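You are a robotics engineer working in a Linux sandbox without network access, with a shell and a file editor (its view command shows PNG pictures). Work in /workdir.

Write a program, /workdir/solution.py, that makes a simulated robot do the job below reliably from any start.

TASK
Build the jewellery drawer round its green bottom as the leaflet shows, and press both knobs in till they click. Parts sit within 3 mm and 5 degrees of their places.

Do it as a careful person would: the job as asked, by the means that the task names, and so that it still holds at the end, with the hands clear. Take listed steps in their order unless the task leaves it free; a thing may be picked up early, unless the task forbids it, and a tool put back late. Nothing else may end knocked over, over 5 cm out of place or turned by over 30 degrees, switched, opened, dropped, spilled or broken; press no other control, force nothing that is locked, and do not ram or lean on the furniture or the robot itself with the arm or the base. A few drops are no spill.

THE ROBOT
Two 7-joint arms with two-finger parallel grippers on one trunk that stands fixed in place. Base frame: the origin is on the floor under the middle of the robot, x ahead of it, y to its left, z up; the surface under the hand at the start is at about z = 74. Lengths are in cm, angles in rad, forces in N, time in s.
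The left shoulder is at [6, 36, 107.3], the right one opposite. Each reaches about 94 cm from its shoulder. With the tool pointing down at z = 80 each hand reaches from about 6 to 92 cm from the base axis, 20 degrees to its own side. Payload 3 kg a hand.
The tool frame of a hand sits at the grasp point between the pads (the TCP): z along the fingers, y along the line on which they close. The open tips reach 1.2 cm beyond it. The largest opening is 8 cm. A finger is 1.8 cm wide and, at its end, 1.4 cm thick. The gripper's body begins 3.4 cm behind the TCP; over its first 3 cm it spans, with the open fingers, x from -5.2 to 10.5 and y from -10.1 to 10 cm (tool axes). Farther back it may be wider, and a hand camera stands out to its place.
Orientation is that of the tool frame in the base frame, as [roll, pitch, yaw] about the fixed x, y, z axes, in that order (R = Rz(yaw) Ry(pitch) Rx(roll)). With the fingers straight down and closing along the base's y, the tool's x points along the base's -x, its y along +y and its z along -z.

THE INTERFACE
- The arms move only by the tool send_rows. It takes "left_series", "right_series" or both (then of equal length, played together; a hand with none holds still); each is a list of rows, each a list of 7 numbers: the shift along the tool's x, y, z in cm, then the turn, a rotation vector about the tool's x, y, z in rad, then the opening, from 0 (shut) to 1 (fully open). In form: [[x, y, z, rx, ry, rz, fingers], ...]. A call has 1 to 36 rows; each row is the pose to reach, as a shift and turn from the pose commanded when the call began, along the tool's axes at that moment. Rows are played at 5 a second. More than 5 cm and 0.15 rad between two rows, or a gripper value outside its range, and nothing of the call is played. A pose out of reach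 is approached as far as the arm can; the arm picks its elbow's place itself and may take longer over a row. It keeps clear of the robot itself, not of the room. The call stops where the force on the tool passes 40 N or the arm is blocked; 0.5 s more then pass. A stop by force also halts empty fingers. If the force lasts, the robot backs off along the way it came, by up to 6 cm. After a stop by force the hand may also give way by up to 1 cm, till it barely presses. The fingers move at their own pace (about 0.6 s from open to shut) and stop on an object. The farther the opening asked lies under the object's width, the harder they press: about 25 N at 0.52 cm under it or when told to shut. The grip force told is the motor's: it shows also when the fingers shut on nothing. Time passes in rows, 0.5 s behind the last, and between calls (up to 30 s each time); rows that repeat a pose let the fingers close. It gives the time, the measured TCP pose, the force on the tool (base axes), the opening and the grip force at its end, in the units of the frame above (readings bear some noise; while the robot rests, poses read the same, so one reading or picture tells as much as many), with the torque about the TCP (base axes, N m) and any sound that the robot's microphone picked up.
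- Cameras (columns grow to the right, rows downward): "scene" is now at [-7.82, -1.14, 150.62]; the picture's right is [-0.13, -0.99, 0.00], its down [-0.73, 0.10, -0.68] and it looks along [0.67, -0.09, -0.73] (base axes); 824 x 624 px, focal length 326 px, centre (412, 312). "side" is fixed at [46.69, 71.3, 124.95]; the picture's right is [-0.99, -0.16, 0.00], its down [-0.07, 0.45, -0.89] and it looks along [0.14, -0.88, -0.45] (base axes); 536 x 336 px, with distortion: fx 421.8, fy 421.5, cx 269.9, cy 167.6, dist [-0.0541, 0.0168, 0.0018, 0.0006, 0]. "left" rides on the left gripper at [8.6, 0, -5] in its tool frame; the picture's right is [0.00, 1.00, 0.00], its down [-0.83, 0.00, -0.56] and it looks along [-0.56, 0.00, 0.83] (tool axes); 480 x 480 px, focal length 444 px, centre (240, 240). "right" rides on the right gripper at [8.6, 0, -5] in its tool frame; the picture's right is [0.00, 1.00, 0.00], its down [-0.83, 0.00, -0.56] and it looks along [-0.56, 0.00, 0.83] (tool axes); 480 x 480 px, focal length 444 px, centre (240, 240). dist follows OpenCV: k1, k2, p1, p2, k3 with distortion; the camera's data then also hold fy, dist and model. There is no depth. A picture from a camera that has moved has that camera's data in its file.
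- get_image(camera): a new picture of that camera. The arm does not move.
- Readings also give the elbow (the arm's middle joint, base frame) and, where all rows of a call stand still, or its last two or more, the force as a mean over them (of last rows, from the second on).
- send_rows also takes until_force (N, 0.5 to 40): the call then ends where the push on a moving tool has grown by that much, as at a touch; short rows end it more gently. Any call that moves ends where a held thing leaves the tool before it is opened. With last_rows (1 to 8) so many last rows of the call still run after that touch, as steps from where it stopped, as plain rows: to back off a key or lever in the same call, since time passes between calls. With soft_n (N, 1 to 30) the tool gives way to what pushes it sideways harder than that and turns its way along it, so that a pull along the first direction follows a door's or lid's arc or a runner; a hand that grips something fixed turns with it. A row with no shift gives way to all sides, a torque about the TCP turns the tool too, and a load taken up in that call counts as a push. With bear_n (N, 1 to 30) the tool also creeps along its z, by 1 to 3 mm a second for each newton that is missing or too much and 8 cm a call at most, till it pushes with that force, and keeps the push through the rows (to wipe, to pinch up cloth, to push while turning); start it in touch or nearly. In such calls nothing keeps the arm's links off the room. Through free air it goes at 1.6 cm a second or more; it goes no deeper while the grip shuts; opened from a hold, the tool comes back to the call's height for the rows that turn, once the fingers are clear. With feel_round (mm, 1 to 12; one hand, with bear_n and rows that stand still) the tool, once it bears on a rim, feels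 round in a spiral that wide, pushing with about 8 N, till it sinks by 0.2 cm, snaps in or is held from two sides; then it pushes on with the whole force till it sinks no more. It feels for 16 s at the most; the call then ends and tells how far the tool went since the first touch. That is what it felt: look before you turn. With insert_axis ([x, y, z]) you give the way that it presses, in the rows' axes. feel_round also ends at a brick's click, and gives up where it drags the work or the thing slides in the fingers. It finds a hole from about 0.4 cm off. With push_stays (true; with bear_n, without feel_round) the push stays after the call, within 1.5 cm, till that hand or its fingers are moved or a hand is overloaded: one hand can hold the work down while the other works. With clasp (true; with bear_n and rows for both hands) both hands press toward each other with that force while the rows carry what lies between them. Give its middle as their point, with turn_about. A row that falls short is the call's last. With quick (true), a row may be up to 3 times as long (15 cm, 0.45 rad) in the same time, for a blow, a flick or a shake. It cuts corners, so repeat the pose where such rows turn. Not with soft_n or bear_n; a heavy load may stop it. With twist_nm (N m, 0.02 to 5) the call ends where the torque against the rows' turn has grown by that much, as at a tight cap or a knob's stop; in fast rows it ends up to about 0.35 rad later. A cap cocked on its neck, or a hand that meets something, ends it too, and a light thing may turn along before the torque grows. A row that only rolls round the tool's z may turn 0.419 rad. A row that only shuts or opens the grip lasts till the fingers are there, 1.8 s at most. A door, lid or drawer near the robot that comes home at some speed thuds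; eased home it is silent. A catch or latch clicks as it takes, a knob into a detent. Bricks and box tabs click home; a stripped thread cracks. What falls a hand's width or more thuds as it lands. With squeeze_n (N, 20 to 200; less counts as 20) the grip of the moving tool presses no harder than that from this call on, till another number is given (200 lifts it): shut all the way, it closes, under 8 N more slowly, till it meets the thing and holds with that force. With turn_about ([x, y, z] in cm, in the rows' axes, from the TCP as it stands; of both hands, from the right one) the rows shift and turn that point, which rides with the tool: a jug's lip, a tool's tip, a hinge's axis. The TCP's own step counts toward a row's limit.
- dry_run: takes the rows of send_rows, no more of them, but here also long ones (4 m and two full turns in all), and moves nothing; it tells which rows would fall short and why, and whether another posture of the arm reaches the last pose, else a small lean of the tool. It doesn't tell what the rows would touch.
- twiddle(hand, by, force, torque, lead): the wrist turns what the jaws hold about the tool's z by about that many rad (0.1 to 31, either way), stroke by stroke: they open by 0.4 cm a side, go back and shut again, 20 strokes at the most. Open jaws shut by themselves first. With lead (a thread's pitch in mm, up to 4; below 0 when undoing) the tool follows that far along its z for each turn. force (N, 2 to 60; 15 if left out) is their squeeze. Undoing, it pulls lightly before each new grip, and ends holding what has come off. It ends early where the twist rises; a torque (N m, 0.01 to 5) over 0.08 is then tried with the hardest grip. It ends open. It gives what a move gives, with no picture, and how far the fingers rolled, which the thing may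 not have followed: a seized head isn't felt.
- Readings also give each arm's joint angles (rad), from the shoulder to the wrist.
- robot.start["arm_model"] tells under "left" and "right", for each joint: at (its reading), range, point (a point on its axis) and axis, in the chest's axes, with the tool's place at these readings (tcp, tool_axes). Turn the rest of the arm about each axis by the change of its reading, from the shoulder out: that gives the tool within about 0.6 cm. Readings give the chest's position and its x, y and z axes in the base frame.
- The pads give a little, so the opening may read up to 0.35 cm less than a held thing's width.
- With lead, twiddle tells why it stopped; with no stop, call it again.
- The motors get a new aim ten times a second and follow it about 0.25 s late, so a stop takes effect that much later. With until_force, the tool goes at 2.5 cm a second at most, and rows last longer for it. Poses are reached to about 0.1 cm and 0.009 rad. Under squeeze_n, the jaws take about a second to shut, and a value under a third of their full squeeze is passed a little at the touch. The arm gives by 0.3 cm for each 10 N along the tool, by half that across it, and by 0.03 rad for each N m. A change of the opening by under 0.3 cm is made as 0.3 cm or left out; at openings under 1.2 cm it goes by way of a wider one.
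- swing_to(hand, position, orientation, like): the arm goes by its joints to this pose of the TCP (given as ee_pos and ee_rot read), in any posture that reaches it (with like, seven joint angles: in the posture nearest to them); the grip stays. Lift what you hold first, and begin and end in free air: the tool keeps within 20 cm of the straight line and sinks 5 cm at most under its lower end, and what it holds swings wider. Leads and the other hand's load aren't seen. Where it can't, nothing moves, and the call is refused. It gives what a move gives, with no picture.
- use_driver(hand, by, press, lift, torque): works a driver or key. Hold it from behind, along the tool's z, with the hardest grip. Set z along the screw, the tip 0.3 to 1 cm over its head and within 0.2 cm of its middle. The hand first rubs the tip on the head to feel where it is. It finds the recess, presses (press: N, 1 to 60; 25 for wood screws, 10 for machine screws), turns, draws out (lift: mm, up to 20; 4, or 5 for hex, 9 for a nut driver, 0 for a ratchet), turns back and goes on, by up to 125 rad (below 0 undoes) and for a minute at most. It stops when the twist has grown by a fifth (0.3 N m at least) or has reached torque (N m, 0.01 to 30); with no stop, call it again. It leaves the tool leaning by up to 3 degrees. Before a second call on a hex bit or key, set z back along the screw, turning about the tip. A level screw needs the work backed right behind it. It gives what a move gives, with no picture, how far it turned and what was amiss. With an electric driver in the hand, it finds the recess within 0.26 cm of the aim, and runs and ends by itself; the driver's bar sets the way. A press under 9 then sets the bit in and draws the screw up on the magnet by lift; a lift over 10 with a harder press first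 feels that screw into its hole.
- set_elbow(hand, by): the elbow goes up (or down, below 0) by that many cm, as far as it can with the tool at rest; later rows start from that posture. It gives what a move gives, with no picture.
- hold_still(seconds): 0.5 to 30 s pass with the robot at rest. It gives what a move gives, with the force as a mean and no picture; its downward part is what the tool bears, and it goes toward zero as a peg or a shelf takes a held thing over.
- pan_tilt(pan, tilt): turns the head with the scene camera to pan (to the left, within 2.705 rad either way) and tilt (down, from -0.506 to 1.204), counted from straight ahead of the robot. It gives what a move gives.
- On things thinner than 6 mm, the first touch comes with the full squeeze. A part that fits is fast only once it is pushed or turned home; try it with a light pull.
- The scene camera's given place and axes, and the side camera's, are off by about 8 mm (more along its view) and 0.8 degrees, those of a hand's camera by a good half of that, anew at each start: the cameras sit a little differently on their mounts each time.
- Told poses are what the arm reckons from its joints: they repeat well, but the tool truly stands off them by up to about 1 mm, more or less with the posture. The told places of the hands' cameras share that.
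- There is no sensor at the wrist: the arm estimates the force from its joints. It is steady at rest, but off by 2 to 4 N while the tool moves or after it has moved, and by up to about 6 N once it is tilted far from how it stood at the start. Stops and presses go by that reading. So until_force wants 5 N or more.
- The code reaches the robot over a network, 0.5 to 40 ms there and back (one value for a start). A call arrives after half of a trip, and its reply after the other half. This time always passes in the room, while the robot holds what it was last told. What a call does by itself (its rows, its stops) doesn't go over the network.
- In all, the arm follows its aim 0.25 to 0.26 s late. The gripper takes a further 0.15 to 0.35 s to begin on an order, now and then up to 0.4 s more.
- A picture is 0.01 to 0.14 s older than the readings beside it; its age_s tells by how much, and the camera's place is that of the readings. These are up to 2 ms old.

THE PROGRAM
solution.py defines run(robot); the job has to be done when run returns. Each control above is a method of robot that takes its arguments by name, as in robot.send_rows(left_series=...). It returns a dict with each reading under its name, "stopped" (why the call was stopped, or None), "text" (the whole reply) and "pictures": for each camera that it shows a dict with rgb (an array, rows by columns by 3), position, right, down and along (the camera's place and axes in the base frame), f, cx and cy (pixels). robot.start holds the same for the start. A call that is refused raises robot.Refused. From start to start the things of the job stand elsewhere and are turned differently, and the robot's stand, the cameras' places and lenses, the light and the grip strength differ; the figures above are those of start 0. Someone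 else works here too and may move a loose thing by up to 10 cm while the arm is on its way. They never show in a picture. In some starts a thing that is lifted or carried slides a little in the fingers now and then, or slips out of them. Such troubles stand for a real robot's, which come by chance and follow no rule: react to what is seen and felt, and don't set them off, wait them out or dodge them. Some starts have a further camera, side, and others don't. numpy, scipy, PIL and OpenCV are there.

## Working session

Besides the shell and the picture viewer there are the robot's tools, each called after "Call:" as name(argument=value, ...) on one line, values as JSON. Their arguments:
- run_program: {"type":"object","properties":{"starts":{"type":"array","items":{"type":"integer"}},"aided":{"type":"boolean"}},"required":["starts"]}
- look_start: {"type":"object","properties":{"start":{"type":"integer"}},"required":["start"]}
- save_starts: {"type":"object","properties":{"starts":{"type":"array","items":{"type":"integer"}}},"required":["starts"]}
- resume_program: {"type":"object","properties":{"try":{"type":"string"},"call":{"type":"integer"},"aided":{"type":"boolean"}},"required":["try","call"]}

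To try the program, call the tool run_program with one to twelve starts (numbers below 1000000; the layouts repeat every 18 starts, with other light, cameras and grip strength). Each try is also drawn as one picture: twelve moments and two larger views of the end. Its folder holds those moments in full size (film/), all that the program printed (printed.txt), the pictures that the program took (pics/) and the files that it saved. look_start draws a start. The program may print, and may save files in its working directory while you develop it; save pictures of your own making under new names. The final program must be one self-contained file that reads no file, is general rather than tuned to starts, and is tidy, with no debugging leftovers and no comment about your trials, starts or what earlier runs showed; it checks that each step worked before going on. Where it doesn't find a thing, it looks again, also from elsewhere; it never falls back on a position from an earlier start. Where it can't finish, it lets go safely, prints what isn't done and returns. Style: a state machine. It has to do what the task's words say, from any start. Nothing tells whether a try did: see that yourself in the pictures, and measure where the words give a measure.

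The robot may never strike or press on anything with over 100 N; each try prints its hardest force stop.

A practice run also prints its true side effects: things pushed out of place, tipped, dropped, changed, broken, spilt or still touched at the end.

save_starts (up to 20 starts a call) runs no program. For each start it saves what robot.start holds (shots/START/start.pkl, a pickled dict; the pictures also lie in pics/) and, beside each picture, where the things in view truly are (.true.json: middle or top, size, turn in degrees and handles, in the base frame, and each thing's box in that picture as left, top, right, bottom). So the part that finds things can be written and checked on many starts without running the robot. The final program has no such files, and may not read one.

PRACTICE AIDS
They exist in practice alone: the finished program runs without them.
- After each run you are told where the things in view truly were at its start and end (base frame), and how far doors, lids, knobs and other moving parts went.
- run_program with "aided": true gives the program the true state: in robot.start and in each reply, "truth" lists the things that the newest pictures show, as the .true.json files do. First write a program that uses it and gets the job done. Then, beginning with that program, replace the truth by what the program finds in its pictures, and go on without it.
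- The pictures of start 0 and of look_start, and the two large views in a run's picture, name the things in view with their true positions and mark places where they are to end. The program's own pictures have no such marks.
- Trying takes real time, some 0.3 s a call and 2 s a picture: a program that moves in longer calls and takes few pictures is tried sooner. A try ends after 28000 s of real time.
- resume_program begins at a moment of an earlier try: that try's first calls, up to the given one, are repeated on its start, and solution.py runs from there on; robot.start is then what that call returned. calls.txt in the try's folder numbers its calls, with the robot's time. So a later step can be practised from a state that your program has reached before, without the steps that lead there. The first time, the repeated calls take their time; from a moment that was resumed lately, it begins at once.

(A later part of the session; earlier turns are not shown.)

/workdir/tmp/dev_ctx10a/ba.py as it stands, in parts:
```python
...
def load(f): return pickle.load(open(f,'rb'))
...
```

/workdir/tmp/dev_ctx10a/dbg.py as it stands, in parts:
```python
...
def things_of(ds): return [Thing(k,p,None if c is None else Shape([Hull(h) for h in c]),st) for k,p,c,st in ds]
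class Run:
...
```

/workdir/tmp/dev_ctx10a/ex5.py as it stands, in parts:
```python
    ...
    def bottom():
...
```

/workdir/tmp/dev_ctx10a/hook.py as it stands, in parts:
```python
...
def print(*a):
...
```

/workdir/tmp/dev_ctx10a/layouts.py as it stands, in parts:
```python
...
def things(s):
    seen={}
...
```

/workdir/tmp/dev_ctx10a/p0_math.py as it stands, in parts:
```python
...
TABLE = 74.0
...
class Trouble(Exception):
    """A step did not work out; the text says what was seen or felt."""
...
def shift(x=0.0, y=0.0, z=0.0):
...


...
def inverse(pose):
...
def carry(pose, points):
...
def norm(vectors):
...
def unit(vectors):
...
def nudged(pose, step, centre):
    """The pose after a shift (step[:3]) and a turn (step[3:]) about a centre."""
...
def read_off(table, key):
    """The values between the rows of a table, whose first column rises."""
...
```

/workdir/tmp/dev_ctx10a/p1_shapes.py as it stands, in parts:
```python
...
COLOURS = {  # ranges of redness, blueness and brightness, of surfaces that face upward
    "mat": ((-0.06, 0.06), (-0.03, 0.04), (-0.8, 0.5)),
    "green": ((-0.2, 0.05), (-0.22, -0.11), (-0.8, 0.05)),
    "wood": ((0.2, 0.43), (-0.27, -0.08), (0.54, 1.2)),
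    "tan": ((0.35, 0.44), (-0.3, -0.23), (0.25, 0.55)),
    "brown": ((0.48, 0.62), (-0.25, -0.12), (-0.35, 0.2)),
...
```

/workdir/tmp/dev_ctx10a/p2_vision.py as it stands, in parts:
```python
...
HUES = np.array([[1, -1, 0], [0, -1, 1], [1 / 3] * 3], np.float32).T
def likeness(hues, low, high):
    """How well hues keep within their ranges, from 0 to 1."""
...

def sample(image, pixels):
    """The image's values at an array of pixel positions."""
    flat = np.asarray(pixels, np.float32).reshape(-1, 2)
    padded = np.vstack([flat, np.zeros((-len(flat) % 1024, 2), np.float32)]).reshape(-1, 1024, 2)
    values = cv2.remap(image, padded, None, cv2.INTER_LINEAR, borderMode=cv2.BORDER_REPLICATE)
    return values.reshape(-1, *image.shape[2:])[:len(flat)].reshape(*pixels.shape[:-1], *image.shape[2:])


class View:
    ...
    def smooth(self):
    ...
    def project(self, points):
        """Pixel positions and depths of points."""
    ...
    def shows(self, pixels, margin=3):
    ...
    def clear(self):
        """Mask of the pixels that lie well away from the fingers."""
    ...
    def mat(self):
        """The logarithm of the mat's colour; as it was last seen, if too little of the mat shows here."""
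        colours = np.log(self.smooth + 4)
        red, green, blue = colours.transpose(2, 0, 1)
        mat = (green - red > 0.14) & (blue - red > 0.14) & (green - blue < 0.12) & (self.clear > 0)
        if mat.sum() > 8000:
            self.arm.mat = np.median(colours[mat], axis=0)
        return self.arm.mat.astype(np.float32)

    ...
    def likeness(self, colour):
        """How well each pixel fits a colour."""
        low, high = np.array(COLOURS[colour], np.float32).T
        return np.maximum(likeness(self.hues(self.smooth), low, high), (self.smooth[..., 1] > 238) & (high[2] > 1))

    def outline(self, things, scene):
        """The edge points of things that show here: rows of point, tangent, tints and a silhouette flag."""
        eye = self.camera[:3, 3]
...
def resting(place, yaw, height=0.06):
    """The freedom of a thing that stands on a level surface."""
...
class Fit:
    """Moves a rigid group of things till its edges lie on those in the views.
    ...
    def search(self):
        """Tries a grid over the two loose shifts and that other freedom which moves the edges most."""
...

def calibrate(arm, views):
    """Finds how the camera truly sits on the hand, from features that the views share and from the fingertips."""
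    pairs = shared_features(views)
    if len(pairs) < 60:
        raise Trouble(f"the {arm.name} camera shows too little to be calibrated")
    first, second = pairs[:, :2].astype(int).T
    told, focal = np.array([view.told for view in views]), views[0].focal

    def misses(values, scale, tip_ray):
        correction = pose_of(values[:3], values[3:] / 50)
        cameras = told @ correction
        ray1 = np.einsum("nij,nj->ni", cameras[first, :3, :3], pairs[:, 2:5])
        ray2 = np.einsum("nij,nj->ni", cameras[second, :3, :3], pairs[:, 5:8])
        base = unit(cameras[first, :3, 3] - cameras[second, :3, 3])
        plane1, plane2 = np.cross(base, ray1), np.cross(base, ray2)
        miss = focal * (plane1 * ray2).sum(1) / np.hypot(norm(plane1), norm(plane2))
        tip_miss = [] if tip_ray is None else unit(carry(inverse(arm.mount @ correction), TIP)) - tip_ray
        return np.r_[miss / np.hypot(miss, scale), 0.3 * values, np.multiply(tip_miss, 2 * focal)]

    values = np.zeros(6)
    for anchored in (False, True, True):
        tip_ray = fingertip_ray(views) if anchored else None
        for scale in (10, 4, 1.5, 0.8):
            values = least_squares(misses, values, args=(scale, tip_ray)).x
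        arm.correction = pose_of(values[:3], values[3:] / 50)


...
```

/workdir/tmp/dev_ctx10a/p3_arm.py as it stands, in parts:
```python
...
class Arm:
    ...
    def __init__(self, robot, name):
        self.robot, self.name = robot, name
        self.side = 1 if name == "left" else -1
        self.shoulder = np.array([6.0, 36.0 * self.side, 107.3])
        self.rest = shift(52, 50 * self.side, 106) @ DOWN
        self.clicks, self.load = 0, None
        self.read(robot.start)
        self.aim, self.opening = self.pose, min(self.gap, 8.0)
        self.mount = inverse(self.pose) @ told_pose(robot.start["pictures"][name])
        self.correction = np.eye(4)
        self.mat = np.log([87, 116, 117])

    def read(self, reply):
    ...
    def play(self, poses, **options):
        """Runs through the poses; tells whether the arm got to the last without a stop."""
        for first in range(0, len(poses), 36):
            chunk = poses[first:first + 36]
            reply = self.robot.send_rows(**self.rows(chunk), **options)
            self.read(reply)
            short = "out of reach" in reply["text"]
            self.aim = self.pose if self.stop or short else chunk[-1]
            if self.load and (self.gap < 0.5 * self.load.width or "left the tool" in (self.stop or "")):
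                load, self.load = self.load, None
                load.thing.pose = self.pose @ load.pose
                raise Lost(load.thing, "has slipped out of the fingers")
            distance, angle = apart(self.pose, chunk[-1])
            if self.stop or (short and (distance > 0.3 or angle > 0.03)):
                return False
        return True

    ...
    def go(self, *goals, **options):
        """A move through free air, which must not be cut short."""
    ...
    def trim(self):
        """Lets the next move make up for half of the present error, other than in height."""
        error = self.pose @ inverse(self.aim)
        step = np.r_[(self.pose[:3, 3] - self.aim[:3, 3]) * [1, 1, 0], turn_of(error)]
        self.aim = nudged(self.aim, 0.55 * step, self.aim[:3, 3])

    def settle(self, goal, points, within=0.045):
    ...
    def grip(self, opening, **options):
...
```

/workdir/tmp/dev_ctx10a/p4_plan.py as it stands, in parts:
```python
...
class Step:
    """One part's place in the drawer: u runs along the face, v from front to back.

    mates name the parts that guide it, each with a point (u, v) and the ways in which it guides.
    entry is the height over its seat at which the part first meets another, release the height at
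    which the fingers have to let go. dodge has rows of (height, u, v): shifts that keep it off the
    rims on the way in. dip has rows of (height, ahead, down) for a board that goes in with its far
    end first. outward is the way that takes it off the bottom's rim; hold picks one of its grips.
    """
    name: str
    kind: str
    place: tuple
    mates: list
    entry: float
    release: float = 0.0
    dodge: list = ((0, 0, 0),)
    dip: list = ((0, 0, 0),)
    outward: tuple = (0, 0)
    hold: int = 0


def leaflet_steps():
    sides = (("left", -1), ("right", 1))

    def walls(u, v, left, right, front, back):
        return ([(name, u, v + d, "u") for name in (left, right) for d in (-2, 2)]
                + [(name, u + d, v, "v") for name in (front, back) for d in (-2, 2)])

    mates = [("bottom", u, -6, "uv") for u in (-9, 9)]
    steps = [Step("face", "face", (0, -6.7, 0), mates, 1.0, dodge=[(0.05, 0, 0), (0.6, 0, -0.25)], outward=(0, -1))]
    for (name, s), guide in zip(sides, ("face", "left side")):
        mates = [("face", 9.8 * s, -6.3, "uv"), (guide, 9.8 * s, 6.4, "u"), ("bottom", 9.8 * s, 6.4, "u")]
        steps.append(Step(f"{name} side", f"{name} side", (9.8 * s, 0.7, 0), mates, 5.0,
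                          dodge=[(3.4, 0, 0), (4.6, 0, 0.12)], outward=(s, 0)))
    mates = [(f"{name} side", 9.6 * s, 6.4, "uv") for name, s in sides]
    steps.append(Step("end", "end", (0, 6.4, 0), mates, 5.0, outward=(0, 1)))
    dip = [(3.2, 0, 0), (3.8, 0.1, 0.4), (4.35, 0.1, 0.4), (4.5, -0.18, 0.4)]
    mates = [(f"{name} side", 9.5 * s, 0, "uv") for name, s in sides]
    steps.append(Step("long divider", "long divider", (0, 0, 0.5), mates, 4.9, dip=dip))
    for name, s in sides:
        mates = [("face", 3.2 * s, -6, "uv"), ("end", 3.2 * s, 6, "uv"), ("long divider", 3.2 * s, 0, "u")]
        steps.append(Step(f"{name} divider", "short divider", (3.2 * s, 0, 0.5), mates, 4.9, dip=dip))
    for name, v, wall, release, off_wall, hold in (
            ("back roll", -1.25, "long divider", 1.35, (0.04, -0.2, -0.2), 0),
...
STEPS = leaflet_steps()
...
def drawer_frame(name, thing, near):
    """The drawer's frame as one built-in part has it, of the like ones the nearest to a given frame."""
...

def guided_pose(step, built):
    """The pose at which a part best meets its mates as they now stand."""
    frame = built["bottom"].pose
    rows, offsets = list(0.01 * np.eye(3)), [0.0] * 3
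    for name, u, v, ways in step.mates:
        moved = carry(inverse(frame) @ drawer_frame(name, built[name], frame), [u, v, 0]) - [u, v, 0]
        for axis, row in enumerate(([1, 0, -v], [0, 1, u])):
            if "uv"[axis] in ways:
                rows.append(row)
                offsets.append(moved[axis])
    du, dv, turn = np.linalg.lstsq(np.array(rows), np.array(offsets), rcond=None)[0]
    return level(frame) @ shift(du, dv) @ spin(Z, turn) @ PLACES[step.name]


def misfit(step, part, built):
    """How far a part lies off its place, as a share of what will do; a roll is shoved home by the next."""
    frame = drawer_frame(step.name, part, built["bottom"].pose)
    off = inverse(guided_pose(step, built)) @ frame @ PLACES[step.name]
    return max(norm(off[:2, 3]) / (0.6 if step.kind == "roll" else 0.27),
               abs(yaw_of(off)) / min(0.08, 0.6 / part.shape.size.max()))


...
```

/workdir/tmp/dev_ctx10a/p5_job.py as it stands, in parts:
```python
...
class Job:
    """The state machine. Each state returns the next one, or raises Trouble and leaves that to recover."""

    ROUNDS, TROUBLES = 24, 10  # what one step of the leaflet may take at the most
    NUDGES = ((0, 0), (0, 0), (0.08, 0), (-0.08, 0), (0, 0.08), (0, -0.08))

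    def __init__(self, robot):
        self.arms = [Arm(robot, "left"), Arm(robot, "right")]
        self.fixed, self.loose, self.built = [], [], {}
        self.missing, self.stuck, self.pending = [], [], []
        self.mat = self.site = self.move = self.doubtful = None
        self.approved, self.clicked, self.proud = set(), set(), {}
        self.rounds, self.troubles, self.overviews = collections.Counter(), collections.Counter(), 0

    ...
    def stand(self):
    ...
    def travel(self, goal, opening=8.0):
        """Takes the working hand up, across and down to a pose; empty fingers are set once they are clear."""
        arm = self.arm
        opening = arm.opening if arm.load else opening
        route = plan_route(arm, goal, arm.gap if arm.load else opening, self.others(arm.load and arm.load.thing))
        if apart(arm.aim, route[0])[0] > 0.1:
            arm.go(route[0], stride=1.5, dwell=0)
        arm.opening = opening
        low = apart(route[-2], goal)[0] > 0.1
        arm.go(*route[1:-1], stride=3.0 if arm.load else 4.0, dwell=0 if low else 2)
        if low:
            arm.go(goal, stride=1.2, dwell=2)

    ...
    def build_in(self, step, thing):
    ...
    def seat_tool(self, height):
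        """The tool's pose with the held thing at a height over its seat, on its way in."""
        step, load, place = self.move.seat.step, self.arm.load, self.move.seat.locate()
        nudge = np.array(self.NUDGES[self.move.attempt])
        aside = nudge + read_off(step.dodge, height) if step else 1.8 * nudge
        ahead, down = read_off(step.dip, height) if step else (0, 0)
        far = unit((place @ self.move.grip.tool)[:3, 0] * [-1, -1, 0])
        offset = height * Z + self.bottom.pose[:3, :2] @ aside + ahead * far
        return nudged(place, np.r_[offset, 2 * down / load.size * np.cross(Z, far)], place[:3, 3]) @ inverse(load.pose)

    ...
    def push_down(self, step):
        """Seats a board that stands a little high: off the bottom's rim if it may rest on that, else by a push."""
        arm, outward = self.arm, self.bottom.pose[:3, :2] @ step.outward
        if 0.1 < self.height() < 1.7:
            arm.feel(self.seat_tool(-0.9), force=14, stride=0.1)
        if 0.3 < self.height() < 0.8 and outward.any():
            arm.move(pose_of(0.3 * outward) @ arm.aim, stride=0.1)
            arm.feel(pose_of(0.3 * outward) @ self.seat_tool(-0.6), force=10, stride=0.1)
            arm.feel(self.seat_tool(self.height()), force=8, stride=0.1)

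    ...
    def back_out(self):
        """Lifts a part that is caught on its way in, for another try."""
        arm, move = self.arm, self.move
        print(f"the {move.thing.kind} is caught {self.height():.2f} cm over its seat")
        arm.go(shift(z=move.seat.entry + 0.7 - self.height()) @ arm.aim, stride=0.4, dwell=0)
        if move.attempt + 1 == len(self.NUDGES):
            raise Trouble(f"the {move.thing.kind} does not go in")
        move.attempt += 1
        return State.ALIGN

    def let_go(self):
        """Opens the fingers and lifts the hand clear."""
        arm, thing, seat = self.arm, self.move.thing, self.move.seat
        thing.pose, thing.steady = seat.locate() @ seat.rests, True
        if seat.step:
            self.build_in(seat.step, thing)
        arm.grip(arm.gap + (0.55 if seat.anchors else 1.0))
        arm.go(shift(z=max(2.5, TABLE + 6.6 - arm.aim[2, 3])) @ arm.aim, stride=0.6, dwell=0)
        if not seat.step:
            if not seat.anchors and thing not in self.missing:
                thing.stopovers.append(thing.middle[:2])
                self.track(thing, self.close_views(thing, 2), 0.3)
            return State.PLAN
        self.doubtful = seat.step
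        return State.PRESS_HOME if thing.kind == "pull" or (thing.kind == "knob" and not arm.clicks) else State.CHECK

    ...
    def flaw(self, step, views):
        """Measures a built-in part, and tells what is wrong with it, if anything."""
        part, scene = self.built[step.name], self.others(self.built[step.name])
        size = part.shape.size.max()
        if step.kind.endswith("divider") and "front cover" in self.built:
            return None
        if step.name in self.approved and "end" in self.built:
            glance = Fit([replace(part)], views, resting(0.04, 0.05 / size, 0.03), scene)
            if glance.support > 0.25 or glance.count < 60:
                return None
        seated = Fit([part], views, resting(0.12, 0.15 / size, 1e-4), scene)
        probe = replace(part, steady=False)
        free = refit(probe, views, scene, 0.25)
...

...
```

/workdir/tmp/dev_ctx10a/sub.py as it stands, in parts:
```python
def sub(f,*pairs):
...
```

```bash
cd /workdir && sed -n 260,300p dev/p4_plan.py; echo ------; cat dev/off.py; echo ------; cat dev/dbg.py; echo -----; cat tmp/mem.py; echo -----; cat tmp/q96b.py; echo ----; ls dev; cat dev/hook.py
```

```text
    offer: bool = False


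@dataclass
class Move:
    thing: Thing
    arm: Arm
    grip: Grip
    seat: Seat
    attempt: int = 0
    views: list = None


def plan_moves(thing, grips, seats, arms, scene):
    """The ways to take a thing to one of the seats, the best first; the first arm is preferred."""
    places = [(seat, shift(z=seat.release) @ seat.locate()) for seat in seats]
    options = []
    for arm, grip in itertools.product(arms, list(grips)):
        pick = grip.on(thing)
        first = min(arm.slack(pick), arm.slack(pick @ shift(z=-9)))
        cost = grip.cost + 0.15 * max(3 - first, 0) + 0.2 * (arm is not arms[0]) + failure_cost(thing, arm, grip)
        for seat, place in places if first > 0 else ():
            second = arm.slack(place @ grip.tool)
            if second > 0:
                rolls = arm.bearings(pick)[2], arm.bearings(place @ grip.tool)[2]
                strain = 0.1 * np.ptp(rolls) + 0.04 * np.dot(rolls, rolls) + 0.2 * max(4 - second, 0)
                options.append((cost + seat.cost + strain, arm, grip, seat, place))
    openings = {}
    for _, arm, grip, seat, place in sorted(options, key=lambda option: option[0]):
        if grip not in openings:
            openings[grip] = grip.opening if arm.load else free_opening(thing, grip, scene)
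        if openings[grip] and all(hand_room(shift(z=up) @ place @ grip.tool, grip.width, scene) >= -0.12
                                  for up in (0, 2)):
            yield Move(thing, arm, replace(grip, opening=openings[grip]), seat)


def usable(thing, grips, arms, scene):
    """The best few of the grips that are in reach and have room."""
    grips = sorted(grips, key=lambda grip: grip.cost + min(failure_cost(thing, arm, grip) for arm in arms))
    near = (grip for grip in grips
            if any(min(arm.slack(grip.on(thing)), arm.slack(grip.on(thing) @ shift(z=-9))) > 0 for arm in arms))
------
import sys,pickle,glob,time,json
import numpy as np,cv2
sys.path.insert(0,'/workdir/dev')
from mont import mont
import layouts
src=''.join(open(f).read() for f in sorted(glob.glob('/workdir/dev/p[0-9]*.py')))
exec(compile(src,'all','exec'))
open('/workdir/tmp/all.py','w').write(src)
np.set_printoptions(precision=3,suppress=True,linewidth=160)
class FA:
    def __init__(s,n): s.name=n;s.correction=np.eye(4);s.mat=np.log([87,116,117])
def mkview(d,arm):
    t=d['tool']
    if isinstance(t,tuple): T=np.eye(4);T[:3,:3]=t[1];T[:3,3]=t[0];t=T
    arm.pose=t;arm.gap=d.get('gap',8);return View(d,arm)
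def survey(s,cal=True):
    f=glob.glob(f'/workdir/runs/*_start{s}/survey.pkl')[0]
    arms={n:FA(n) for n in('left','right')}
    V=[mkview(d,arms[d['hand']]) for d in pickle.load(open(f,'rb'))]
    if cal:
        c=f'/workdir/tmp/cal{s}.pkl'
        try:
            for n,m in pickle.load(open(c,'rb')).items(): arms[n].correction=m
        except FileNotFoundError:
            for a in arms.values(): calibrate(a,[v for v in V if v.arm is a])
            pickle.dump({n:a.correction for n,a in arms.items()},open(c,'wb'))
    return V,arms
STARTS=[0,19,20,22,24,25,28,29,31,33]
def truth(s):
    K={'lined drawer bottom':'bottom','drawer face':'face','drawer end':'end','ring roll':'roll','watch pillow':'pillow','small cover':'cover','drawer pull':'pull'}
    T=layouts.things(s%18);out=[]
    ys=max(t['centre'][1] for t in T if t['name']=='drawer side')
    for t in T:
        k=K.get(t['name'],t['name'])
        if k=='drawer side': k='left side' if t['centre'][1]==ys else 'right side'
        if k in SHAPES: out.append(Thing(k,shift(*t['centre'][:2],t['foot_top_z'][0])@spin(Z,np.radians(t['yaw']))))
    e=[t for t in out if t.kind=='end'][0].pose[:3,3]
    out.append(Thing('stand',shift(e[0]+15.8,e[1]-29,74)@spin(Z,np.pi/2)))
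    return out
def overlay(v,things,scene=(),k=2,crop=True,pad=25,gain=1.):
    tr=v.outline(things,scene);P,r=tr[:,:3],tr[:,12]>0;px=v.project(P)[0]
    im=(255*(v.rgb[...,::-1]/255.)**(1/gain)).astype(np.uint8)
    x0=y0=0
    if crop and len(px):
        x0,y0=np.maximum(px.min(0)-pad,0).astype(int);x1,y1=(px.max(0)+pad).astype(int);im=im[y0:y1,x0:x1]
        if crop is not True: k=crop/max(im.shape[:2])
    im=cv2.resize(im,None,fx=k,fy=k,interpolation=cv2.INTER_CUBIC)
    for p,q in zip(px,r): cv2.circle(im,tuple(np.rint(((p-[x0,y0]+.5)*k-.5)*8).astype(int)),7,(0,255,255) if q else (255,0,255),-1,cv2.LINE_AA,3)
    return im
A3={n:FA(n) for n in('left','right')}
for n,x in pickle.load(open('/workdir/dev/cal3.pkl','rb')).items(): A3[n].correction=pose_of(x[:3],x[3:6])
def v3(name,hand=None):
    d=pickle.load(open(glob.glob(f'/workdir/runs/00[3456]_start3/{name}.pkl')[0],'rb'));return mkview(d,A3[d.get('hand',hand)])
def plan_view(J,extra=(),k=7):
    im=np.full((int(80*k),int(110*k),3),255,np.uint8)
    f=lambda p:np.rint(np.c_[(55-p[:,1])*k,(105-p[:,0])*k]).astype(np.int32)
    for t in [*J.scene,*extra]:
        for so in t.shape.solids: cv2.polylines(im,[cv2.convexHull(f(carry(t.pose,so.corners)))],True,(0,0,0) if t not in extra else (0,0,255),1,cv2.LINE_AA)
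    cv2.polylines(im,[cv2.convexHull(f(J.mat.corners))],True,(0,160,0),1)
    for y in(36,-36): cv2.circle(im,tuple(f(np.array([[6,y]]))[0].tolist()),int(80*k),(255,200,200),1)
    return im
------
exec(open('/workdir/dev/off.py').read())
def things_of(ds): return [Thing(k,p,None if c is None else Shape([Hull(h) for h in c]),st) for k,p,c,st in ds]
class Run:
    def __init__(s,pre):
        s.dir=glob.glob(f'/workdir/runs/{pre}*')[0];d=pickle.load(open(s.dir+'/debug.pkl','rb'));s.V,s.F,s.S=d['views'],d['fits'],d['snaps'];s.arms={n:FA(n) for n in('left','right')}
    def view(s,n):
        d=s.V[n];a=s.arms[d['hand']];a.pose=d['tool'];a.gap=d['gap'];a.mat=d['mat']
        if n>44 or not np.allclose(d['correction'],np.eye(4)): a.correction=d['correction']
        T=d['told'];return View(dict(rgb=cv2.imread(s.dir+'/v%04d.jpg'%n)[...,::-1],f=d['f'],cx=d['cx'],cy=d['cy'],position=T[:3,3],right=T[:3,0],down=T[:3,1],along=T[:3,2]),a)
    def fit(s,k):
        f=s.F[k];V=[s.view(n) for n in f['views']]
        for v,l in zip(V,f['loads']):
            if l: v.load=things_of(l)[0]
        return things_of(f['things']),V,things_of(f['scene']),f
    def show(s,i,crop=480,gain=1.3,**o):
        T,V,S,f=s.fit(i);return [overlay(v,T,S,crop=crop,gain=gain,**o) for v in V]
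    def raw(s,n,gain=1.3): return (255*(cv2.imread(s.dir+'/v%04d.jpg'%n)/255.)**(1/gain)).astype(np.uint8)
def sheet(ims,cols=3,f='/workdir/tmp/a.png'):
    h=max(i.shape[0] for i in ims);w=max(i.shape[1] for i in ims);ims=[cv2.copyMakeBorder(i,0,h-i.shape[0]+2,0,w-i.shape[1]+2,cv2.BORDER_CONSTANT) for i in ims]
    ims+=[ims[0]*0]*(-len(ims)%cols);cv2.imwrite(f,np.vstack([np.hstack(ims[i:i+cols]) for i in range(0,len(ims),cols)]))
class Rb:
    class Refused(Exception): pass
    def dry_run(s,**k): return {'text':'ok'}
def job_at(R,n):
    d=R.S[n];r=Rb();r.start=pickle.load(open('/workdir/shots/0/start.pkl','rb'));J=Job(r)
    for a,v in zip(J.arms,d['arms']): vars(a).update(v);a.robot=r;a.load=None;a.joints=[0]*7
    J.fixed,J.loose=things_of(d['fixed']),things_of(d['loose']);J.built=dict(zip(d['built'],things_of(d['built'].values())))
    J.mat=Hull(d['mat']);vars(J).update(d['plain']);J.missing=[J.loose[i] if i>=0 else J.bottom for i in d['missing']];J.pending=[State(p) for p in d['pending']]
    return J
-----
exec(open('/workdir/dev/dbg.py').read())
import resource,time
rss('import')
R=Run(sys.argv[1]);J=job_at(R,min(R.S));rss('load')
views=[R.view(n) for n in sorted(R.V)[:20]];rss('views')
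for a in R.arms.values():
    own=[v for v in views if v.arm is a];a.mount=mean_pose([inverse(v.tool)@v.told for v in own]);calibrate(a,own);rss('cal')
F=Finder(views);rss('finder')
old=[(t.kind,t.middle) for t in J.loose]
J.take_stock(F);rss('stock');print(len(F.layers))
print(max(min(norm(t.middle-m) for k,m in old if k==t.kind) for t in J.loose))
F=Finder(views,F.area,J.scene[:-2]);F.sightings('knob');rss('sight');F.sightings('face');rss('sight');print(len(F.layers))
-----
exec(open('/workdir/dev/dbg.py').read())
import os
for d in sorted(glob.glob('/workdir/runs/02[1-7]_*')):
    if not os.path.exists(d+'/debug.pkl'): continue
    try: R=Run(os.path.basename(d))
    except Exception as e: continue
    ks=sorted(R.V)
    if len(ks)<20: continue
    out=[]
    for h in ('left','right'):
        C=[]
        for n in ks[:20]:
            if R.V[n]['hand']!=h: continue
            v=R.view(n)
            g=np.mgrid[50:80:1.,-25:25:1.].reshape(2,-1).T;P=np.c_[g,np.full(len(g),TABLE)]
            px,dp=v.project(P);ok=v.shows(px)&(dp>1);px=px[ok];ok=v.clear[px[:,1].astype(int),px[:,0].astype(int)]>0
            if ok.sum(): C.append(np.log(sample(v.smooth,px[ok])+4))
        if not C: continue
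        C=np.vstack(C);H=C@HUES/np.float32([0.04,0.03,0.2]);t=cKDTree(H);cnt=t.query_ball_point(H,1,return_length=True);k=cnt.argmax();near=norm(H-H[k])<2
        m=np.median(C[near],0)
        out.append(f"{h} {(m@HUES).round(2)} rgb {(np.exp(m)-4).round()} share {near.mean():.2f}")
    print(os.path.basename(d),*out,flush=True)
----
ba.py
base0.py
build.py
cal3.pkl
ctx.py
dbg.py
ex1.py
ex2.py
ex3.py
ex4.py
ex5.py
ex6.py
hook.py
layouts.py
meas.py
mont.py
off.py
p0_math.py
p1_shapes.py
p2_vision.py
p3_arm.py
p4_plan.py
p5_job.py
score.py
stats.py
sub.py

# ---- dev hook
import pickle, base64, time as _time, re as _re, traceback, builtins
np.set_printoptions(precision=3, suppress=True, linewidth=170)
class Logged:
    def __init__(s, r): s.r = r; s.start = r.start; s.Refused = r.Refused; s.n = RESUME['n'] if RESUME else 0; s.truth = {}; s.clock = 0
    def __getattr__(s, name):
        f = getattr(s.r, name)
        def call(**k):
            try: out = f(**k)
            except s.Refused as e: LOG.write('  REFUSED %s %s\n' % (name, e)); raise
            s.n += 1; s.clock = out.get('clock', s.clock)
            if name == 'get_image': s.truth = out.get('truth') or []
            elif name == 'dry_run':
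                if 'short' in out['text']: LOG.write('  #%d dry %s\n' % (s.n, out['text'][:200].replace('\n', ' ')))
            else:
                h = 'left' if 'left_series' in k or k.get('hand') == 'left' else 'right'
                rows = k.get(h + '_series', []); q = out.get(h + '_joint angles', [0] * 7)
                snd = ' '.join(l[:90] for l in out['text'].split('\n') if _re.search('heard|out of reach', l))
                LOG.write('  #%d t%.0f %s n%d %s p%s F%s gap%.2f %s %s%s\n' % (s.n, s.clock, h[0], len(rows), ' '.join('%s=%s' % (a[:5], b) for a, b in k.items() if 'series' not in a),
                    np.round(out.get(h + '_ee_pos', 0), 2), np.round(out.get(h + '_ft_force', 0), 0), out.get(h + '_finger_gap', 0), _re.sub(r' \(\w+ hand\)', '', (out['stopped'] or '').replace('the force on the tool changed by as much as was asked', 'TOUCH').split('; the commanded')[0]), snd, ' FLIP %s' % q if abs(q[2]) > 1.1 else '')); LOG.flush()
            return out
        return call
LOG = open('log.txt', 'w'); ROB = [None]
def print(*a):
    t = '[%d t%.0f] ' % (ROB[0].n, ROB[0].clock) + ' '.join(map(str, a)); LOG.write(t + '\n')
    if _re.search('Not done|is built', t): builtins.print(t)
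_fit = Fit.__init__; FITS = []; STATE = ['']
def _dump_things(ts): return [(t.kind, t.pose, [h.corners for h in t.shape.solids] if t.kind in ('rack', 'hand') else None, t.steady) for t in ts]
def _load_things(ds): return [Thing(k, p, None if c is None else Shape([Hull(h) for h in c]), st) for k, p, c, st in ds]
_view = View.__init__
def _v(s, picture, arm):
    _view(s, picture, arm); s.n = ROB[0].n
    VIEWS[s.n] = dict(tool=s.tool, told=s.told, gap=arm.gap, hand=arm.name, f=s.focal, cx=picture['cx'], cy=picture['cy'], truth=ROB[0].truth, correction=arm.correction, mat=arm.mat, state=STATE[0])
    cv2.imwrite('v%04d.jpg' % s.n, s.rgb[..., ::-1], [cv2.IMWRITE_JPEG_QUALITY, 98, cv2.IMWRITE_JPEG_SAMPLING_FACTOR, cv2.IMWRITE_JPEG_SAMPLING_FACTOR_444])
View.__init__ = _v; VIEWS = {}
def _f(s, things, views, spread, scene=()):
    _fit(s, things, views, spread, scene)
    if STATE[0] in ('survey', 'search'): return
    d = s.step
    LOG.write('  fit%d %s %s sup %.2f/%.2f n %d %s %s\n' % (len(FITS), things[0].kind if len(things) < 2 else len(things), [v.n for v in views][:3], s.support, s.weakest, s.count, d[:3].round(2), d[3:].round(3)))
    FITS.append(dict(things=_dump_things(things), start=s.start, views=[v.n for v in views], spread=spread, loads=[_dump_things([v.load]) if v.load is not v.fingers else None for v in views],
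                     scene=_dump_things([t for t in scene if t not in things]), state=STATE[0]))
Fit.__init__ = _f
def snapshot(J, state):
    return pickle.loads(pickle.dumps(dict(n=ROB[0].n, state=state, fixed=_dump_things(J.fixed), loose=_dump_things(J.loose), built=dict(zip(J.built, _dump_things(J.built.values()))), mat=J.mat.corners,
                missing=[J.loose.index(t) if t in J.loose else -1 for t in J.missing], pending=[p.value for p in J.pending],
                plain={k: v for k, v in vars(J).items() if k in ('site', 'clicked', 'approved', 'proud', 'overviews')},
                arms=[{k: v for k, v in vars(a).items() if k not in ('robot', 'load')} for a in J.arms])))
def restore(robot, d):
    J = Job.__new__(Job); A = Arm.__init__
    Arm.__init__ = lambda s, r, n: None
    J.__init__(robot); Arm.__init__ = A
    for a, v in zip(J.arms, d['arms']): vars(a).update(v); a.robot = robot; a.load = None; a.joints = robot.start[a.name + '_joint angles']
    J.fixed, J.loose = _load_things(d['fixed']), _load_things(d['loose']); J.built = dict(zip(d['built'], _load_things(d['built'].values())))
    J.mat = Hull(d['mat']); vars(J).update(d['plain']); J.missing = [J.loose[i] if i >= 0 else J.bottom for i in d['missing']]; J.pending = [State(p) for p in d['pending']]
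    return J
HOOKS = []
def run(robot):
    robot = ROB[0] = Logged(robot); SN = {}
    J = restore(robot, RESUME) if RESUME else Job(robot)
    def wrap_state(name):
        f = getattr(Job, name)
        def g(s):
            STATE[0] = name; m = J.move
            LOG.write('== %s #%d %s\n' % (name, robot.n, (m.thing.kind, m.arm.name, m.seat.step and m.seat.step.name, 'lean %.2f' % np.arccos(-m.grip.on(m.thing)[2, 2].clip(-1, 1)), 'width %.1f open %.1f' % (m.grip.width, m.grip.opening), '' if m.grip.square else 'skew') if name == 'pick' else ''))
            if name in ('plan', 'search', 'check') and not J.holder:
                SN[robot.n] = snapshot(J, name)
                if STOP and name == 'plan' and J.step and J.step.name == STOP: return State.DONE
            try:
                for h in HOOKS:
                    r = h(J, name)
                    if r: return r
                return f(s)
            except Trouble: raise
            except Exception: print(traceback.format_exc()); raise
        setattr(Job, name, g)
    for st in State:
        if st is not State.DONE: wrap_state(st.value)
    try: J.run(State(RESUME['state']) if RESUME else State.SURVEY)
    finally:
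        pickle.dump(dict(views=VIEWS, fits=FITS, snaps=SN), open('debug.pkl', 'wb')); print('calls', robot.n, 'cpu %.0f' % _time.process_time()); LOG.close()
```

```bash
cd /workdir && for d in runs/02[3-7]_*; do python3 - "$d" <<'E'
import sys,re,os
d=sys.argv[1]
if not os.path.exists(d+'/log.txt'): sys.exit()
cur=None;out=[];ev=[]
for l in open(d+'/log.txt'):
    if l.startswith('== pick'):
        if ev: out.append(f"{cur}:{','.join(ev)}")
        m=re.search(r"\('([^']*)', '(\w+)', '?([^',]*)",l);cur=(m[3] if m[3]!='None' else m[1])+'/'+m[2][0];ev=[]
    m=re.search(r'is caught (\S+)',l)
    if m: ev.append(m[1])
    if 'does not go in' in l: ev.append('FAIL')
if ev: out.append(f"{cur}:{','.join(ev)}")
if out: print(os.path.basename(d),' | '.join(out))
E
done; cat dev/sub.py; cat dev/build.py | head -40
```

```text
023_start49 front knob/r:0.46,0.47,0.47,0.45,0.49,0.52,FAIL
023_start51 end/r:4.25 | left divider/l:4.28 | back knob/r:0.50
023_start52 end/r:3.68 | long divider/r:3.88,3.56 | back knob/r:0.50
023_start53 left divider/l:4.29,1.43,4.07,1.40,4.09,1.44,FAIL | left divider/l:3.79
023_start55 long divider/l:3.93
023_start57 right divider/l:3.42
023_start60 front knob/r:0.46
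023_start62 end/r:3.82
025_start65 knob/r:0.93
026_start71 front knob/r:0.50
026_start72 knob/r:0.91,0.92 | back knob/r:0.40
026_start73 left pull/l:3.97
026_start74 left side/l:0.26 | end/r:3.31 | right divider/l:3.34
026_start77 back knob/r:0.52,0.49 | left pull/l:4.18,4.19
026_start80 end/r:3.93,3.36,3.28,3.78,3.26,4.34,FAIL
027_start83 back knob/r:0.44
027_start85 face/l:0.03 | back knob/r:0.47
027_start86 pillow/r:0.97
027_start87 back knob/r:0.38
027_start88 end/r:3.39,3.35,2.98,3.00,0.50 | right pull/r:4.20,4.19,4.21,4.02,4.19
027_start90 knob/r:0.60,0.62,0.60,0.66,0.62,0.67,FAIL | knob/r:0.63,0.64,0.63,0.61,0.64,0.68,FAIL | knob/r:0.66,0.64,0.65,0.67,0.71,0.70,FAIL | knob/r:0.66,0.67,0.66,0.68,0.63,0.67,FAIL | knob/r:0.65,0.69,0.65,0.64,0.63,0.64,FAIL | knob/r:0.65,0.69,0.63,0.67,0.61,0.64,FAIL | knob/r:0.58,0.67,0.66,0.60,0.70,0.65,FAIL
027_start92 end/r:3.69
027_start98 front knob/r:0.42 | back knob/r:0.42
def sub(f,*pairs):
    f='/workdir/dev/'+{'0':'p0_math','1':'p1_shapes','2':'p2_vision','3':'p3_arm','4':'p4_plan','5':'p5_job'}.get(str(f),f)+'.py';p=open(f).read()
    for a,b in zip(pairs[::2],pairs[1::2]):
        assert p.count(a)==1,(f,a,p.count(a))
        p=p.replace(a,b)
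    open(f,'w').write(p)
#!/usr/bin/env python3
# build.py [final] [stop=NAME] [resume=RUNDIR:CALL]
import sys,glob,pickle,base64
src=''.join(open(f).read() for f in sorted(glob.glob('/workdir/dev/p[0-9]_*.py')))
a=dict(x.split('=') if '=' in x else (x,1) for x in sys.argv[1:])
if 'final' in a: src=''.join(l for l in src.splitlines(True) if not l.rstrip().endswith('# DEV'))
else:
    r='None'
    if 'resume' in a:
        d,n=a['resume'].split(':');S=pickle.load(open(glob.glob(f'/workdir/runs/{d}*/debug.pkl')[0],'rb'))['snaps'];r=S[int(n)]
        r="__import__('pickle').loads(__import__('base64').b64decode(%r))"%base64.b64encode(pickle.dumps(r))
    src+='\nRESUME=%s\nSTOP=%r\n'%(r,a.get('stop'))+open('/workdir/dev/hook.py').read()
    if 'extra' in a: src+=open(a['extra']).read()
compile(src,'s','exec');open('/workdir/solution.py','w').write(src);print(len(src.split('\n')),'lines')
```

```bash
cd /workdir && cat > tmp/e.py <<'E'
import sys; sys.path.insert(0,'/workdir/dev')
from sub import sub
# colour reference
sub(2,
'''def sample(image, pixels):''','''def sample(image, pixels):''',
'''        colours = np.log(self.smooth + 4)
        red, green, blue = colours.transpose(2, 0, 1)
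        mat = (green - red > 0.14) & (blue - red > 0.14) & (green - blue < 0.12) & (self.clear > 0)
''','''        colours = np.log(self.smooth + 4)
        mat = (abs((colours - self.arm.cast) @ HUES[:, :2]) < (0.14, 0.08)).all(2) & (self.clear > 0)
''',
'''        low, high = np.array(COLOURS[colour], np.float32).T
        return np.maximum(likeness(self.hues(self.smooth), low, high), (self.smooth[..., 1] > 238) & (high[2] > 1))
''','''        low, high = np.array(COLOURS[colour], np.float32).T
        hues = self.hues(self.smooth)
        hues[..., 0] = np.where(self.smooth[..., 0] > 245, np.maximum(hues[..., 0], low[0]), hues[..., 0])
        return np.maximum(likeness(hues, low, high), (self.smooth[..., 1] > 238) & (high[2] > 1))
''',
'''        """How well each pixel fits a colour."""''','''        """How well each pixel fits a colour; an overexposed one may be redder than it shows, or any light colour."""''',
'''def calibrate(arm, views):
''','''def mat_colour(views):
    """The logarithm of the commonest colour on the middle of the table."""
    points, colours = np.mgrid[50:80, -25:25, TABLE:TABLE + 1].reshape(3, -1).T, []
    for view in views:
        pixels = view.project(points)[0]
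        colours.append(np.log(sample(view.smooth, pixels) + 4)[view.shows(pixels) & (sample(view.clear, pixels) > 0)])
    colours = np.vstack(colours)
    hues = colours @ HUES / (0.04, 0.03, 0.2)
    commonest = hues[cKDTree(hues).query_ball_point(hues, 1, return_length=True).argmax()]
    return np.median(colours[norm(hues - commonest) < 2], axis=0)


def calibrate(arm, views):
''',
'''    """Finds how the camera truly sits on the hand, from features that the views share and from the fingertips."""
    pairs''','''    """Finds how a camera shows the mat, and how it truly sits on the hand: by shared features and the fingertips."""
    arm.cast = arm.mat = mat_colour(views)
    pairs''',
'self.arm.mat.astype(np.float32)','self.arm.mat')
sub(3,
'''        self.correction = np.eye(4)
        self.mat = np.log([87, 116, 117])
''','''        self.correction, self.trims = np.eye(4), np.eye(4)
        self.cast = self.mat = None  # the mat's colour in this camera, as it was first and last seen
''',
'''            self.aim = self.pose if self.stop or short else chunk[-1]
''','''            self.aim, self.trims = (self.pose, np.eye(4)) if self.stop or short else (chunk[-1], self.trims)
''',
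'''        """Lets the next move make up for half of the present error, other than in height."""''',
'''        """Lets the next moves make up for half of the present error, other than in height."""''',
'''        self.aim = nudged(self.aim, 0.55 * step, self.aim[:3, 3])
''','''        motion = nudged(np.eye(4), 0.55 * step, self.aim[:3, 3])
        self.aim, self.trims = motion @ self.aim, motion @ self.trims

    def untrim(self):
        """Drops the trims, which hold only near where they were made."""
        self.aim, self.trims = inverse(self.trims) @ self.aim, np.eye(4)
''')
sub(4,
'''    end first. outward is the way that takes it off the bottom's rim; hold picks one of its grips.
''','''    end first. outward is the way that takes a wall off the bottom's rim, splay how far its back end
    is set out to let the end in, snug how far its joints may gape. hold picks one of its grips.
''',
'''    outward: tuple = (0, 0)
    hold: int = 0
''','''    outward: tuple = (0, 0)
    splay: float = 0.0
    snug: float = np.inf
    hold: int = 0

    @property
    def wall(self):
        return any(self.outward)
''',
'''outward=(s, 0)))''','''outward=(s, 0), splay=0.08 * s, snug=0.27))''',
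'''outward=(0, 1)))''','''outward=(0, 1), snug=0.33))''',
'''def guided_pose(step, built):
    """The pose at which a part best meets its mates as they now stand."""
    frame = built["bottom"].pose
    rows, offsets = list(0.01 * np.eye(3)), [0.0] * 3
    for name, u, v, ways in step.mates:
        moved = carry(inverse(frame) @ drawer_frame(name, built[name], frame), [u, v, 0]) - [u, v, 0]
        for axis, row in enumerate(([1, 0, -v], [0, 1, u])):
            if "uv"[axis] in ways:
                rows.append(row)
                offsets.append(moved[axis])
    du, dv, turn = np.linalg.lstsq(np.array(rows), np.array(offsets), rcond=None)[0]
''','''def joints(step, built, frame):
    """For each way in which a mate guides: how a frame's u, v and turn bear on it, and how far off the mate lies."""
    for name, u, v, ways in step.mates:
        moved = carry(inverse(frame) @ drawer_frame(name, built[name], frame), [u, v, 0]) - [u, v, 0]
        if "u" in ways:
            yield 1, 0, -v, moved[0] + step.splay * (v > 0)
        if "v" in ways:
            yield 0, 1, u, moved[1]


def guided_pose(step, built):
    """The pose at which a part best meets its mates as they now stand."""
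    frame = built["bottom"].pose
    rows = np.array([*0.01 * np.eye(3, 4), *joints(step, built, frame)])
    du, dv, turn = np.linalg.lstsq(rows[:, :3], rows[:, 3], rcond=None)[0]
''',
'''    return max(norm(off[:2, 3]) / (0.6 if step.kind == "roll" else 0.27),
''','''    gape = max(abs(along * gap) for along, _, _, gap in joints(step, built, frame))
    return max(norm(off[:2, 3]) / (0.6 if step.kind == "roll" else 0.27), gape / step.snug,
''',
'''    attempt: int = 0
''','''    attempt: int = 0
    nudge: np.ndarray = 0.0
''')
sub(5,
'''    NUDGES = ((0, 0), (0, 0), (0.08, 0), (-0.08, 0), (0, 0.08), (0, -0.08))
''','''    NUDGES = np.array([(0, 0), (0.08, 0), (-0.08, 0), (0, 0.08), (0, -0.08)])  # across and along a part that is caught
''',
'''        arm = self.arm
        opening = arm.opening if arm.load else opening
''','''        arm = self.arm
        arm.untrim()
        opening = arm.opening if arm.load else opening
''',
'''        nudge = np.array(self.NUDGES[self.move.attempt])
        aside = nudge + read_off(step.dodge, height) if step else 1.8 * nudge
''','''        aside = read_off(step.dodge, height) if step else (0, 0)
''',
'''self.bottom.pose[:3, :2] @ aside + ahead * far
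''','''self.bottom.pose[:3, :2] @ aside + ahead * far + self.move.nudge
''',
'''        """Lifts a part that is caught on its way in, for another try."""
        arm, move = self.arm, self.move
        print(f"the {move.thing.kind} is caught {self.height():.2f} cm over its seat")
        arm.go(shift(z=move.seat.entry + 0.7 - self.height()) @ arm.aim, stride=0.4, dwell=0)
        if move.attempt + 1 == len(self.NUDGES):
            raise Trouble(f"the {move.thing.kind} does not go in")
        move.attempt += 1
''','''        """Lifts a part that is caught, for a try a little aside: a wall that has tipped, away from its caught end."""
        arm, move, step, height = self.arm, self.move, self.move.seat.step, self.height()
        print(f"the {move.thing.kind} is caught {height:.2f} cm over its seat")
        tipped = ((arm.pose - self.seat_tool(height)) @ arm.load.pose)[:3, 2] * [1, 1, 0]
        arm.go(shift(z=move.seat.entry + 0.7 - height) @ arm.aim, stride=0.4, dwell=0)
        wall, across = step and step.wall, arm.pose[:3, 1]
        if move.attempt == (3 if wall else len(self.NUDGES)):
            raise Trouble(f"the {move.thing.kind} does not go in")
        if wall and norm(tipped) > 0.015:
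            move.nudge += 0.08 * unit(tipped)
        else:
            move.nudge = (1 if step else 1.8) * self.NUDGES[move.attempt] @ [across, np.cross(Z, across)]
        move.attempt += 1
''',
'''            self.build_in(seat.step, thing)
        arm.grip(arm.gap + (0.55''','''            self.build_in(seat.step, thing)
        elif arm.load.origin is not None:
            thing.failures.clear()
        arm.grip(arm.gap + (0.55''',
'''        if step.name in self.approved and "end" in self.built:
''','''        if {step.name, "end"} <= self.approved:
''',
'''        seated = Fit([part], views, resting(0.12, 0.15 / size, 1e-4), scene)
''','''        seated = Fit([replace(part)], views, resting(0.12, 0.15 / size, 1e-4), scene)
        if step.wall:
            wide = Fit([replace(part)], views, resting(0.2, 0.35 / size, 1e-4), scene)
            seated = wide if wide.support > seated.support + 0.05 else seated
        part.pose = seated.things[0].pose
''',
'''        if 0.3 < self.height() < 0.8 and outward.any():''','''        if 0.3 < self.height() < 0.8 and step.wall:''')
E
python3 tmp/e.py && sed -i "s/s.mat=np.log(\[87,116,117\])/s.mat=s.cast=np.log([87,116,117]).astype(np.float32)/" dev/off.py && sed -i "s/a.mat=d\['mat'\]/a.mat=np.float32(d['mat']) if d['mat'] is not None else a.mat;a.cast=a.cast if d.get('cast') is None else d['cast']/" dev/dbg.py && sed -i "s/mat=arm.mat, state/mat=arm.mat, cast=arm.cast, state/" dev/hook.py && sed -i "s/vars(a).update(v); a.robot = robot;/a.trims = np.eye(4); a.cast = v['mat']; vars(a).update(v); a.robot = robot;/" dev/hook.py && grep -n "def nudged" -A6 dev/p0_math.py; grep -n "def read_off" -A5 dev/p*.py; grep -n "^TABLE" dev/p*.py
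cat > tmp/g1.py <<'E'
exec(open('/workdir/dev/dbg.py').read())
import os
for st in STEPS: st.splay=0
for d in sorted(glob.glob('/workdir/runs/02[3-7]_*')):
    if not os.path.exists(d+'/debug.pkl'): continue
    R=Run(os.path.basename(d));out={}
    for n in sorted(R.S):
        s=R.S[n]
        if s['state']!='plan': continue
        b=dict(zip(s['built'],things_of(s['built'].values())))
        for st in STEPS[1:4]:
            if st.name in b:
                g=[round(x[3],2) for x in joints(st,b,drawer_frame(st.name,b[st.name],b['bottom'].pose)) if x[0]]
                if max(map(abs,g))>=max(map(abs,out.get(st.name,[0]))): out[st.name]=g
    print(os.path.basename(d),*[f"{k[0]} {np.array(v)}" for k,v in out.items()])
E
export OMP_NUM_THREADS=1 OPENBLAS_NUM_THREADS=1; python3 tmp/g1.py
```

```text
92:def nudged(pose, step, centre):
93-    """The pose after a shift (step[:3]) and a turn (step[3:]) about a centre."""
94-    return pose_of(centre + step[:3], step[3:]) @ pose_of(np.negative(centre)) @ pose
95-
96-
97-def level(pose):
98-    return pose_of(pose[:3, 3], yaw_of(pose) * Z)
dev/p0_math.py:101:def read_off(table, key):
dev/p0_math.py-102-    """The values between the rows of a table, whose first column rises."""
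dev/p0_math.py-103-    keys, *columns = np.transpose(table)
dev/p0_math.py-104-    return np.array([np.interp(key, keys, column) for column in columns])
dev/p0_math.py-105-
dev/p0_math.py-106-
dev/p0_math.py:25:TABLE = 74.0
023_start49 l [-0.03  0.06 -0.04] r [0.03 0.03 0.  ] e [-0.04 -0.07]
023_start50 l [-0.02  0.11  0.08] r [ 0.02 -0.09 -0.01] e [-0.11 -0.03]
023_start51 l [-0.03  0.01 -0.06] r [0.05 0.08 0.05] e [0.09 0.01]
023_start52 l [-0.05 -0.02  0.05] r [-0.01 -0.03  0.02] e [0.07 0.1 ]
023_start53 l [-0.03 -0.03 -0.04] r [ 0.04  0.02 -0.  ] e [-0.04 -0.06]
023_start54 l [-0.01  0.02 -0.05] r [0.04 0.06 0.03] e [0.11 0.05]
023_start55 l [-0.05 -0.07 -0.06] r [ 0.04  0.   -0.05] e [-0.04 -0.05]
023_start57 l [0.02 0.03 0.03] r [-0.01  0.03  0.02] e [0.06 0.04]
023_start60 l [-0.02  0.04  0.  ] r [0.03 0.01 0.02] e [0.07 0.06]
023_start62 l [0.   0.1  0.02] r [ 0.03 -0.    0.01] e [0.03 0.03]
025_start56 l [-0.01  0.08  0.04] r [ 0.03 -0.05 -0.01] e [0.07 0.12]
025_start58 l [-0.03 -0.06 -0.04] r [ 0.03 -0.03 -0.08] e [-0.08 -0.04]
025_start59 l [-0.04  0.11  0.05] r [ 0.05 -0.01  0.04] e [-0.07 -0.06]
025_start61 l [-0.03 -0.05 -0.04] r [0.05 0.1  0.05] e [0.18 0.08]
025_start63 l [-0.03 -0.07 -0.03] r [0.02 0.04 0.01] e [-0.06 -0.1 ]
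025_start64 l [-0.01  0.06  0.02] r [ 0.04 -0.02  0.  ] e [-0.07 -0.05]
025_start65 l [-0.02 -0.01  0.01] r [ 0.02 -0.03 -0.02] e [0.07 0.1 ]
025_start66 l [-0.02  0.07 -0.01] r [0.03 0.02 0.01] e [-0.08 -0.1 ]
025_start67 l [-0.02 -0.03 -0.04] r [ 0.05 -0.04 -0.09] e [-0.07 -0.03]
025_start68 l [0.   0.08 0.01] r [ 0.03 -0.01  0.  ] e [-0.02 -0.01]
025_start70 l [-0.02 -0.04 -0.02] r [-0.    0.04  0.02] e [-0.   -0.04]
026_start69 l [-0.02  0.09  0.05] r [ 0.05 -0.06 -0.  ] e [0.06 0.11]
026_start71 l [-0.02  0.04 -0.04] r [0.03 0.08 0.05] e [-0.08 -0.16]
026_start72 l [-0.04 -0.06 -0.01] r [0.02 0.01 0.  ] e [0.01 0.  ]
026_start73 l [-0.07 -0.   -0.03] r [ 0.04 -0.01 -0.02] e [-0.13 -0.12]
026_start74 l [-0.03 -0.05 -0.04] r [ 0.04  0.02 -0.02] e [0.05 0.03]
026_start75 l [ 0.02 -0.05 -0.02] r [0.01 0.04 0.02] e [0.11 0.07]
026_start76 l [-0.01  0.11  0.01] r [ 0.01 -0.05 -0.04] e [-0.13 -0.08]
026_start77 l [-0.03 -0.07 -0.04] r [0.04 0.07 0.03] e [-0.02 -0.09]
026_start78 l [-0.   -0.   -0.02] r [ 0.03 -0.01 -0.03] e [0.07 0.08]
026_start79 l [-0.03  0.08  0.05] r [ 0.02 -0.02  0.04] e [-0.03 -0.02]
026_start80 l [0.01 0.63 0.6 ] r [-0.   -0.58  0.04] e [-0.09  0.1 ]
026_start81 l [-0.03  0.01 -0.  ] r [0.   0.03 0.03] e [ 0.03 -0.01]
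027_start82 l [-0.05 -0.09 -0.04] r [ 0.03  0.03 -0.01] e [ 0.01 -0.02]
027_start83 l [-0.01 -0.01  0.08] r [ 0.02 -0.09 -0.03] e [-0.06  0.02]
027_start84 l [-0.03 -0.02 -0.04] r [ 0.05 -0.05 -0.08] e [-0.03  0.01]
027_start85 l [-0.03 -0.02 -0.02] r [ 0.03  0.   -0.02] e [-0.03 -0.03]
027_start86 l [-0.01  0.03 -0.04] r [ 0.03  0.01 -0.02] e [-0.04 -0.05]
027_start87 l [-0.03  0.   -0.01] r [0.01 0.02 0.01] e [0.08 0.05]
027_start88 l [-0.01  0.06 -0.02] r [ 0.02 -0.01 -0.03] e [0.1  0.11]
027_start89 l [ 0.01  0.02 -0.03] r [ 0.03  0.03 -0.  ] e [ 0.02 -0.  ]
027_start90 l [-0.05  0.04  0.08] r [ 0.02 -0.09 -0.02] e [0.   0.09]
027_start92 l [-0.03 -0.02 -0.04] r [0.02 0.05 0.02] e [0.11 0.06]
027_start96
027_start98 l [-0.01  0.09  0.01] r [ 0.02 -0.01 -0.  ] e [0.05 0.07]
```

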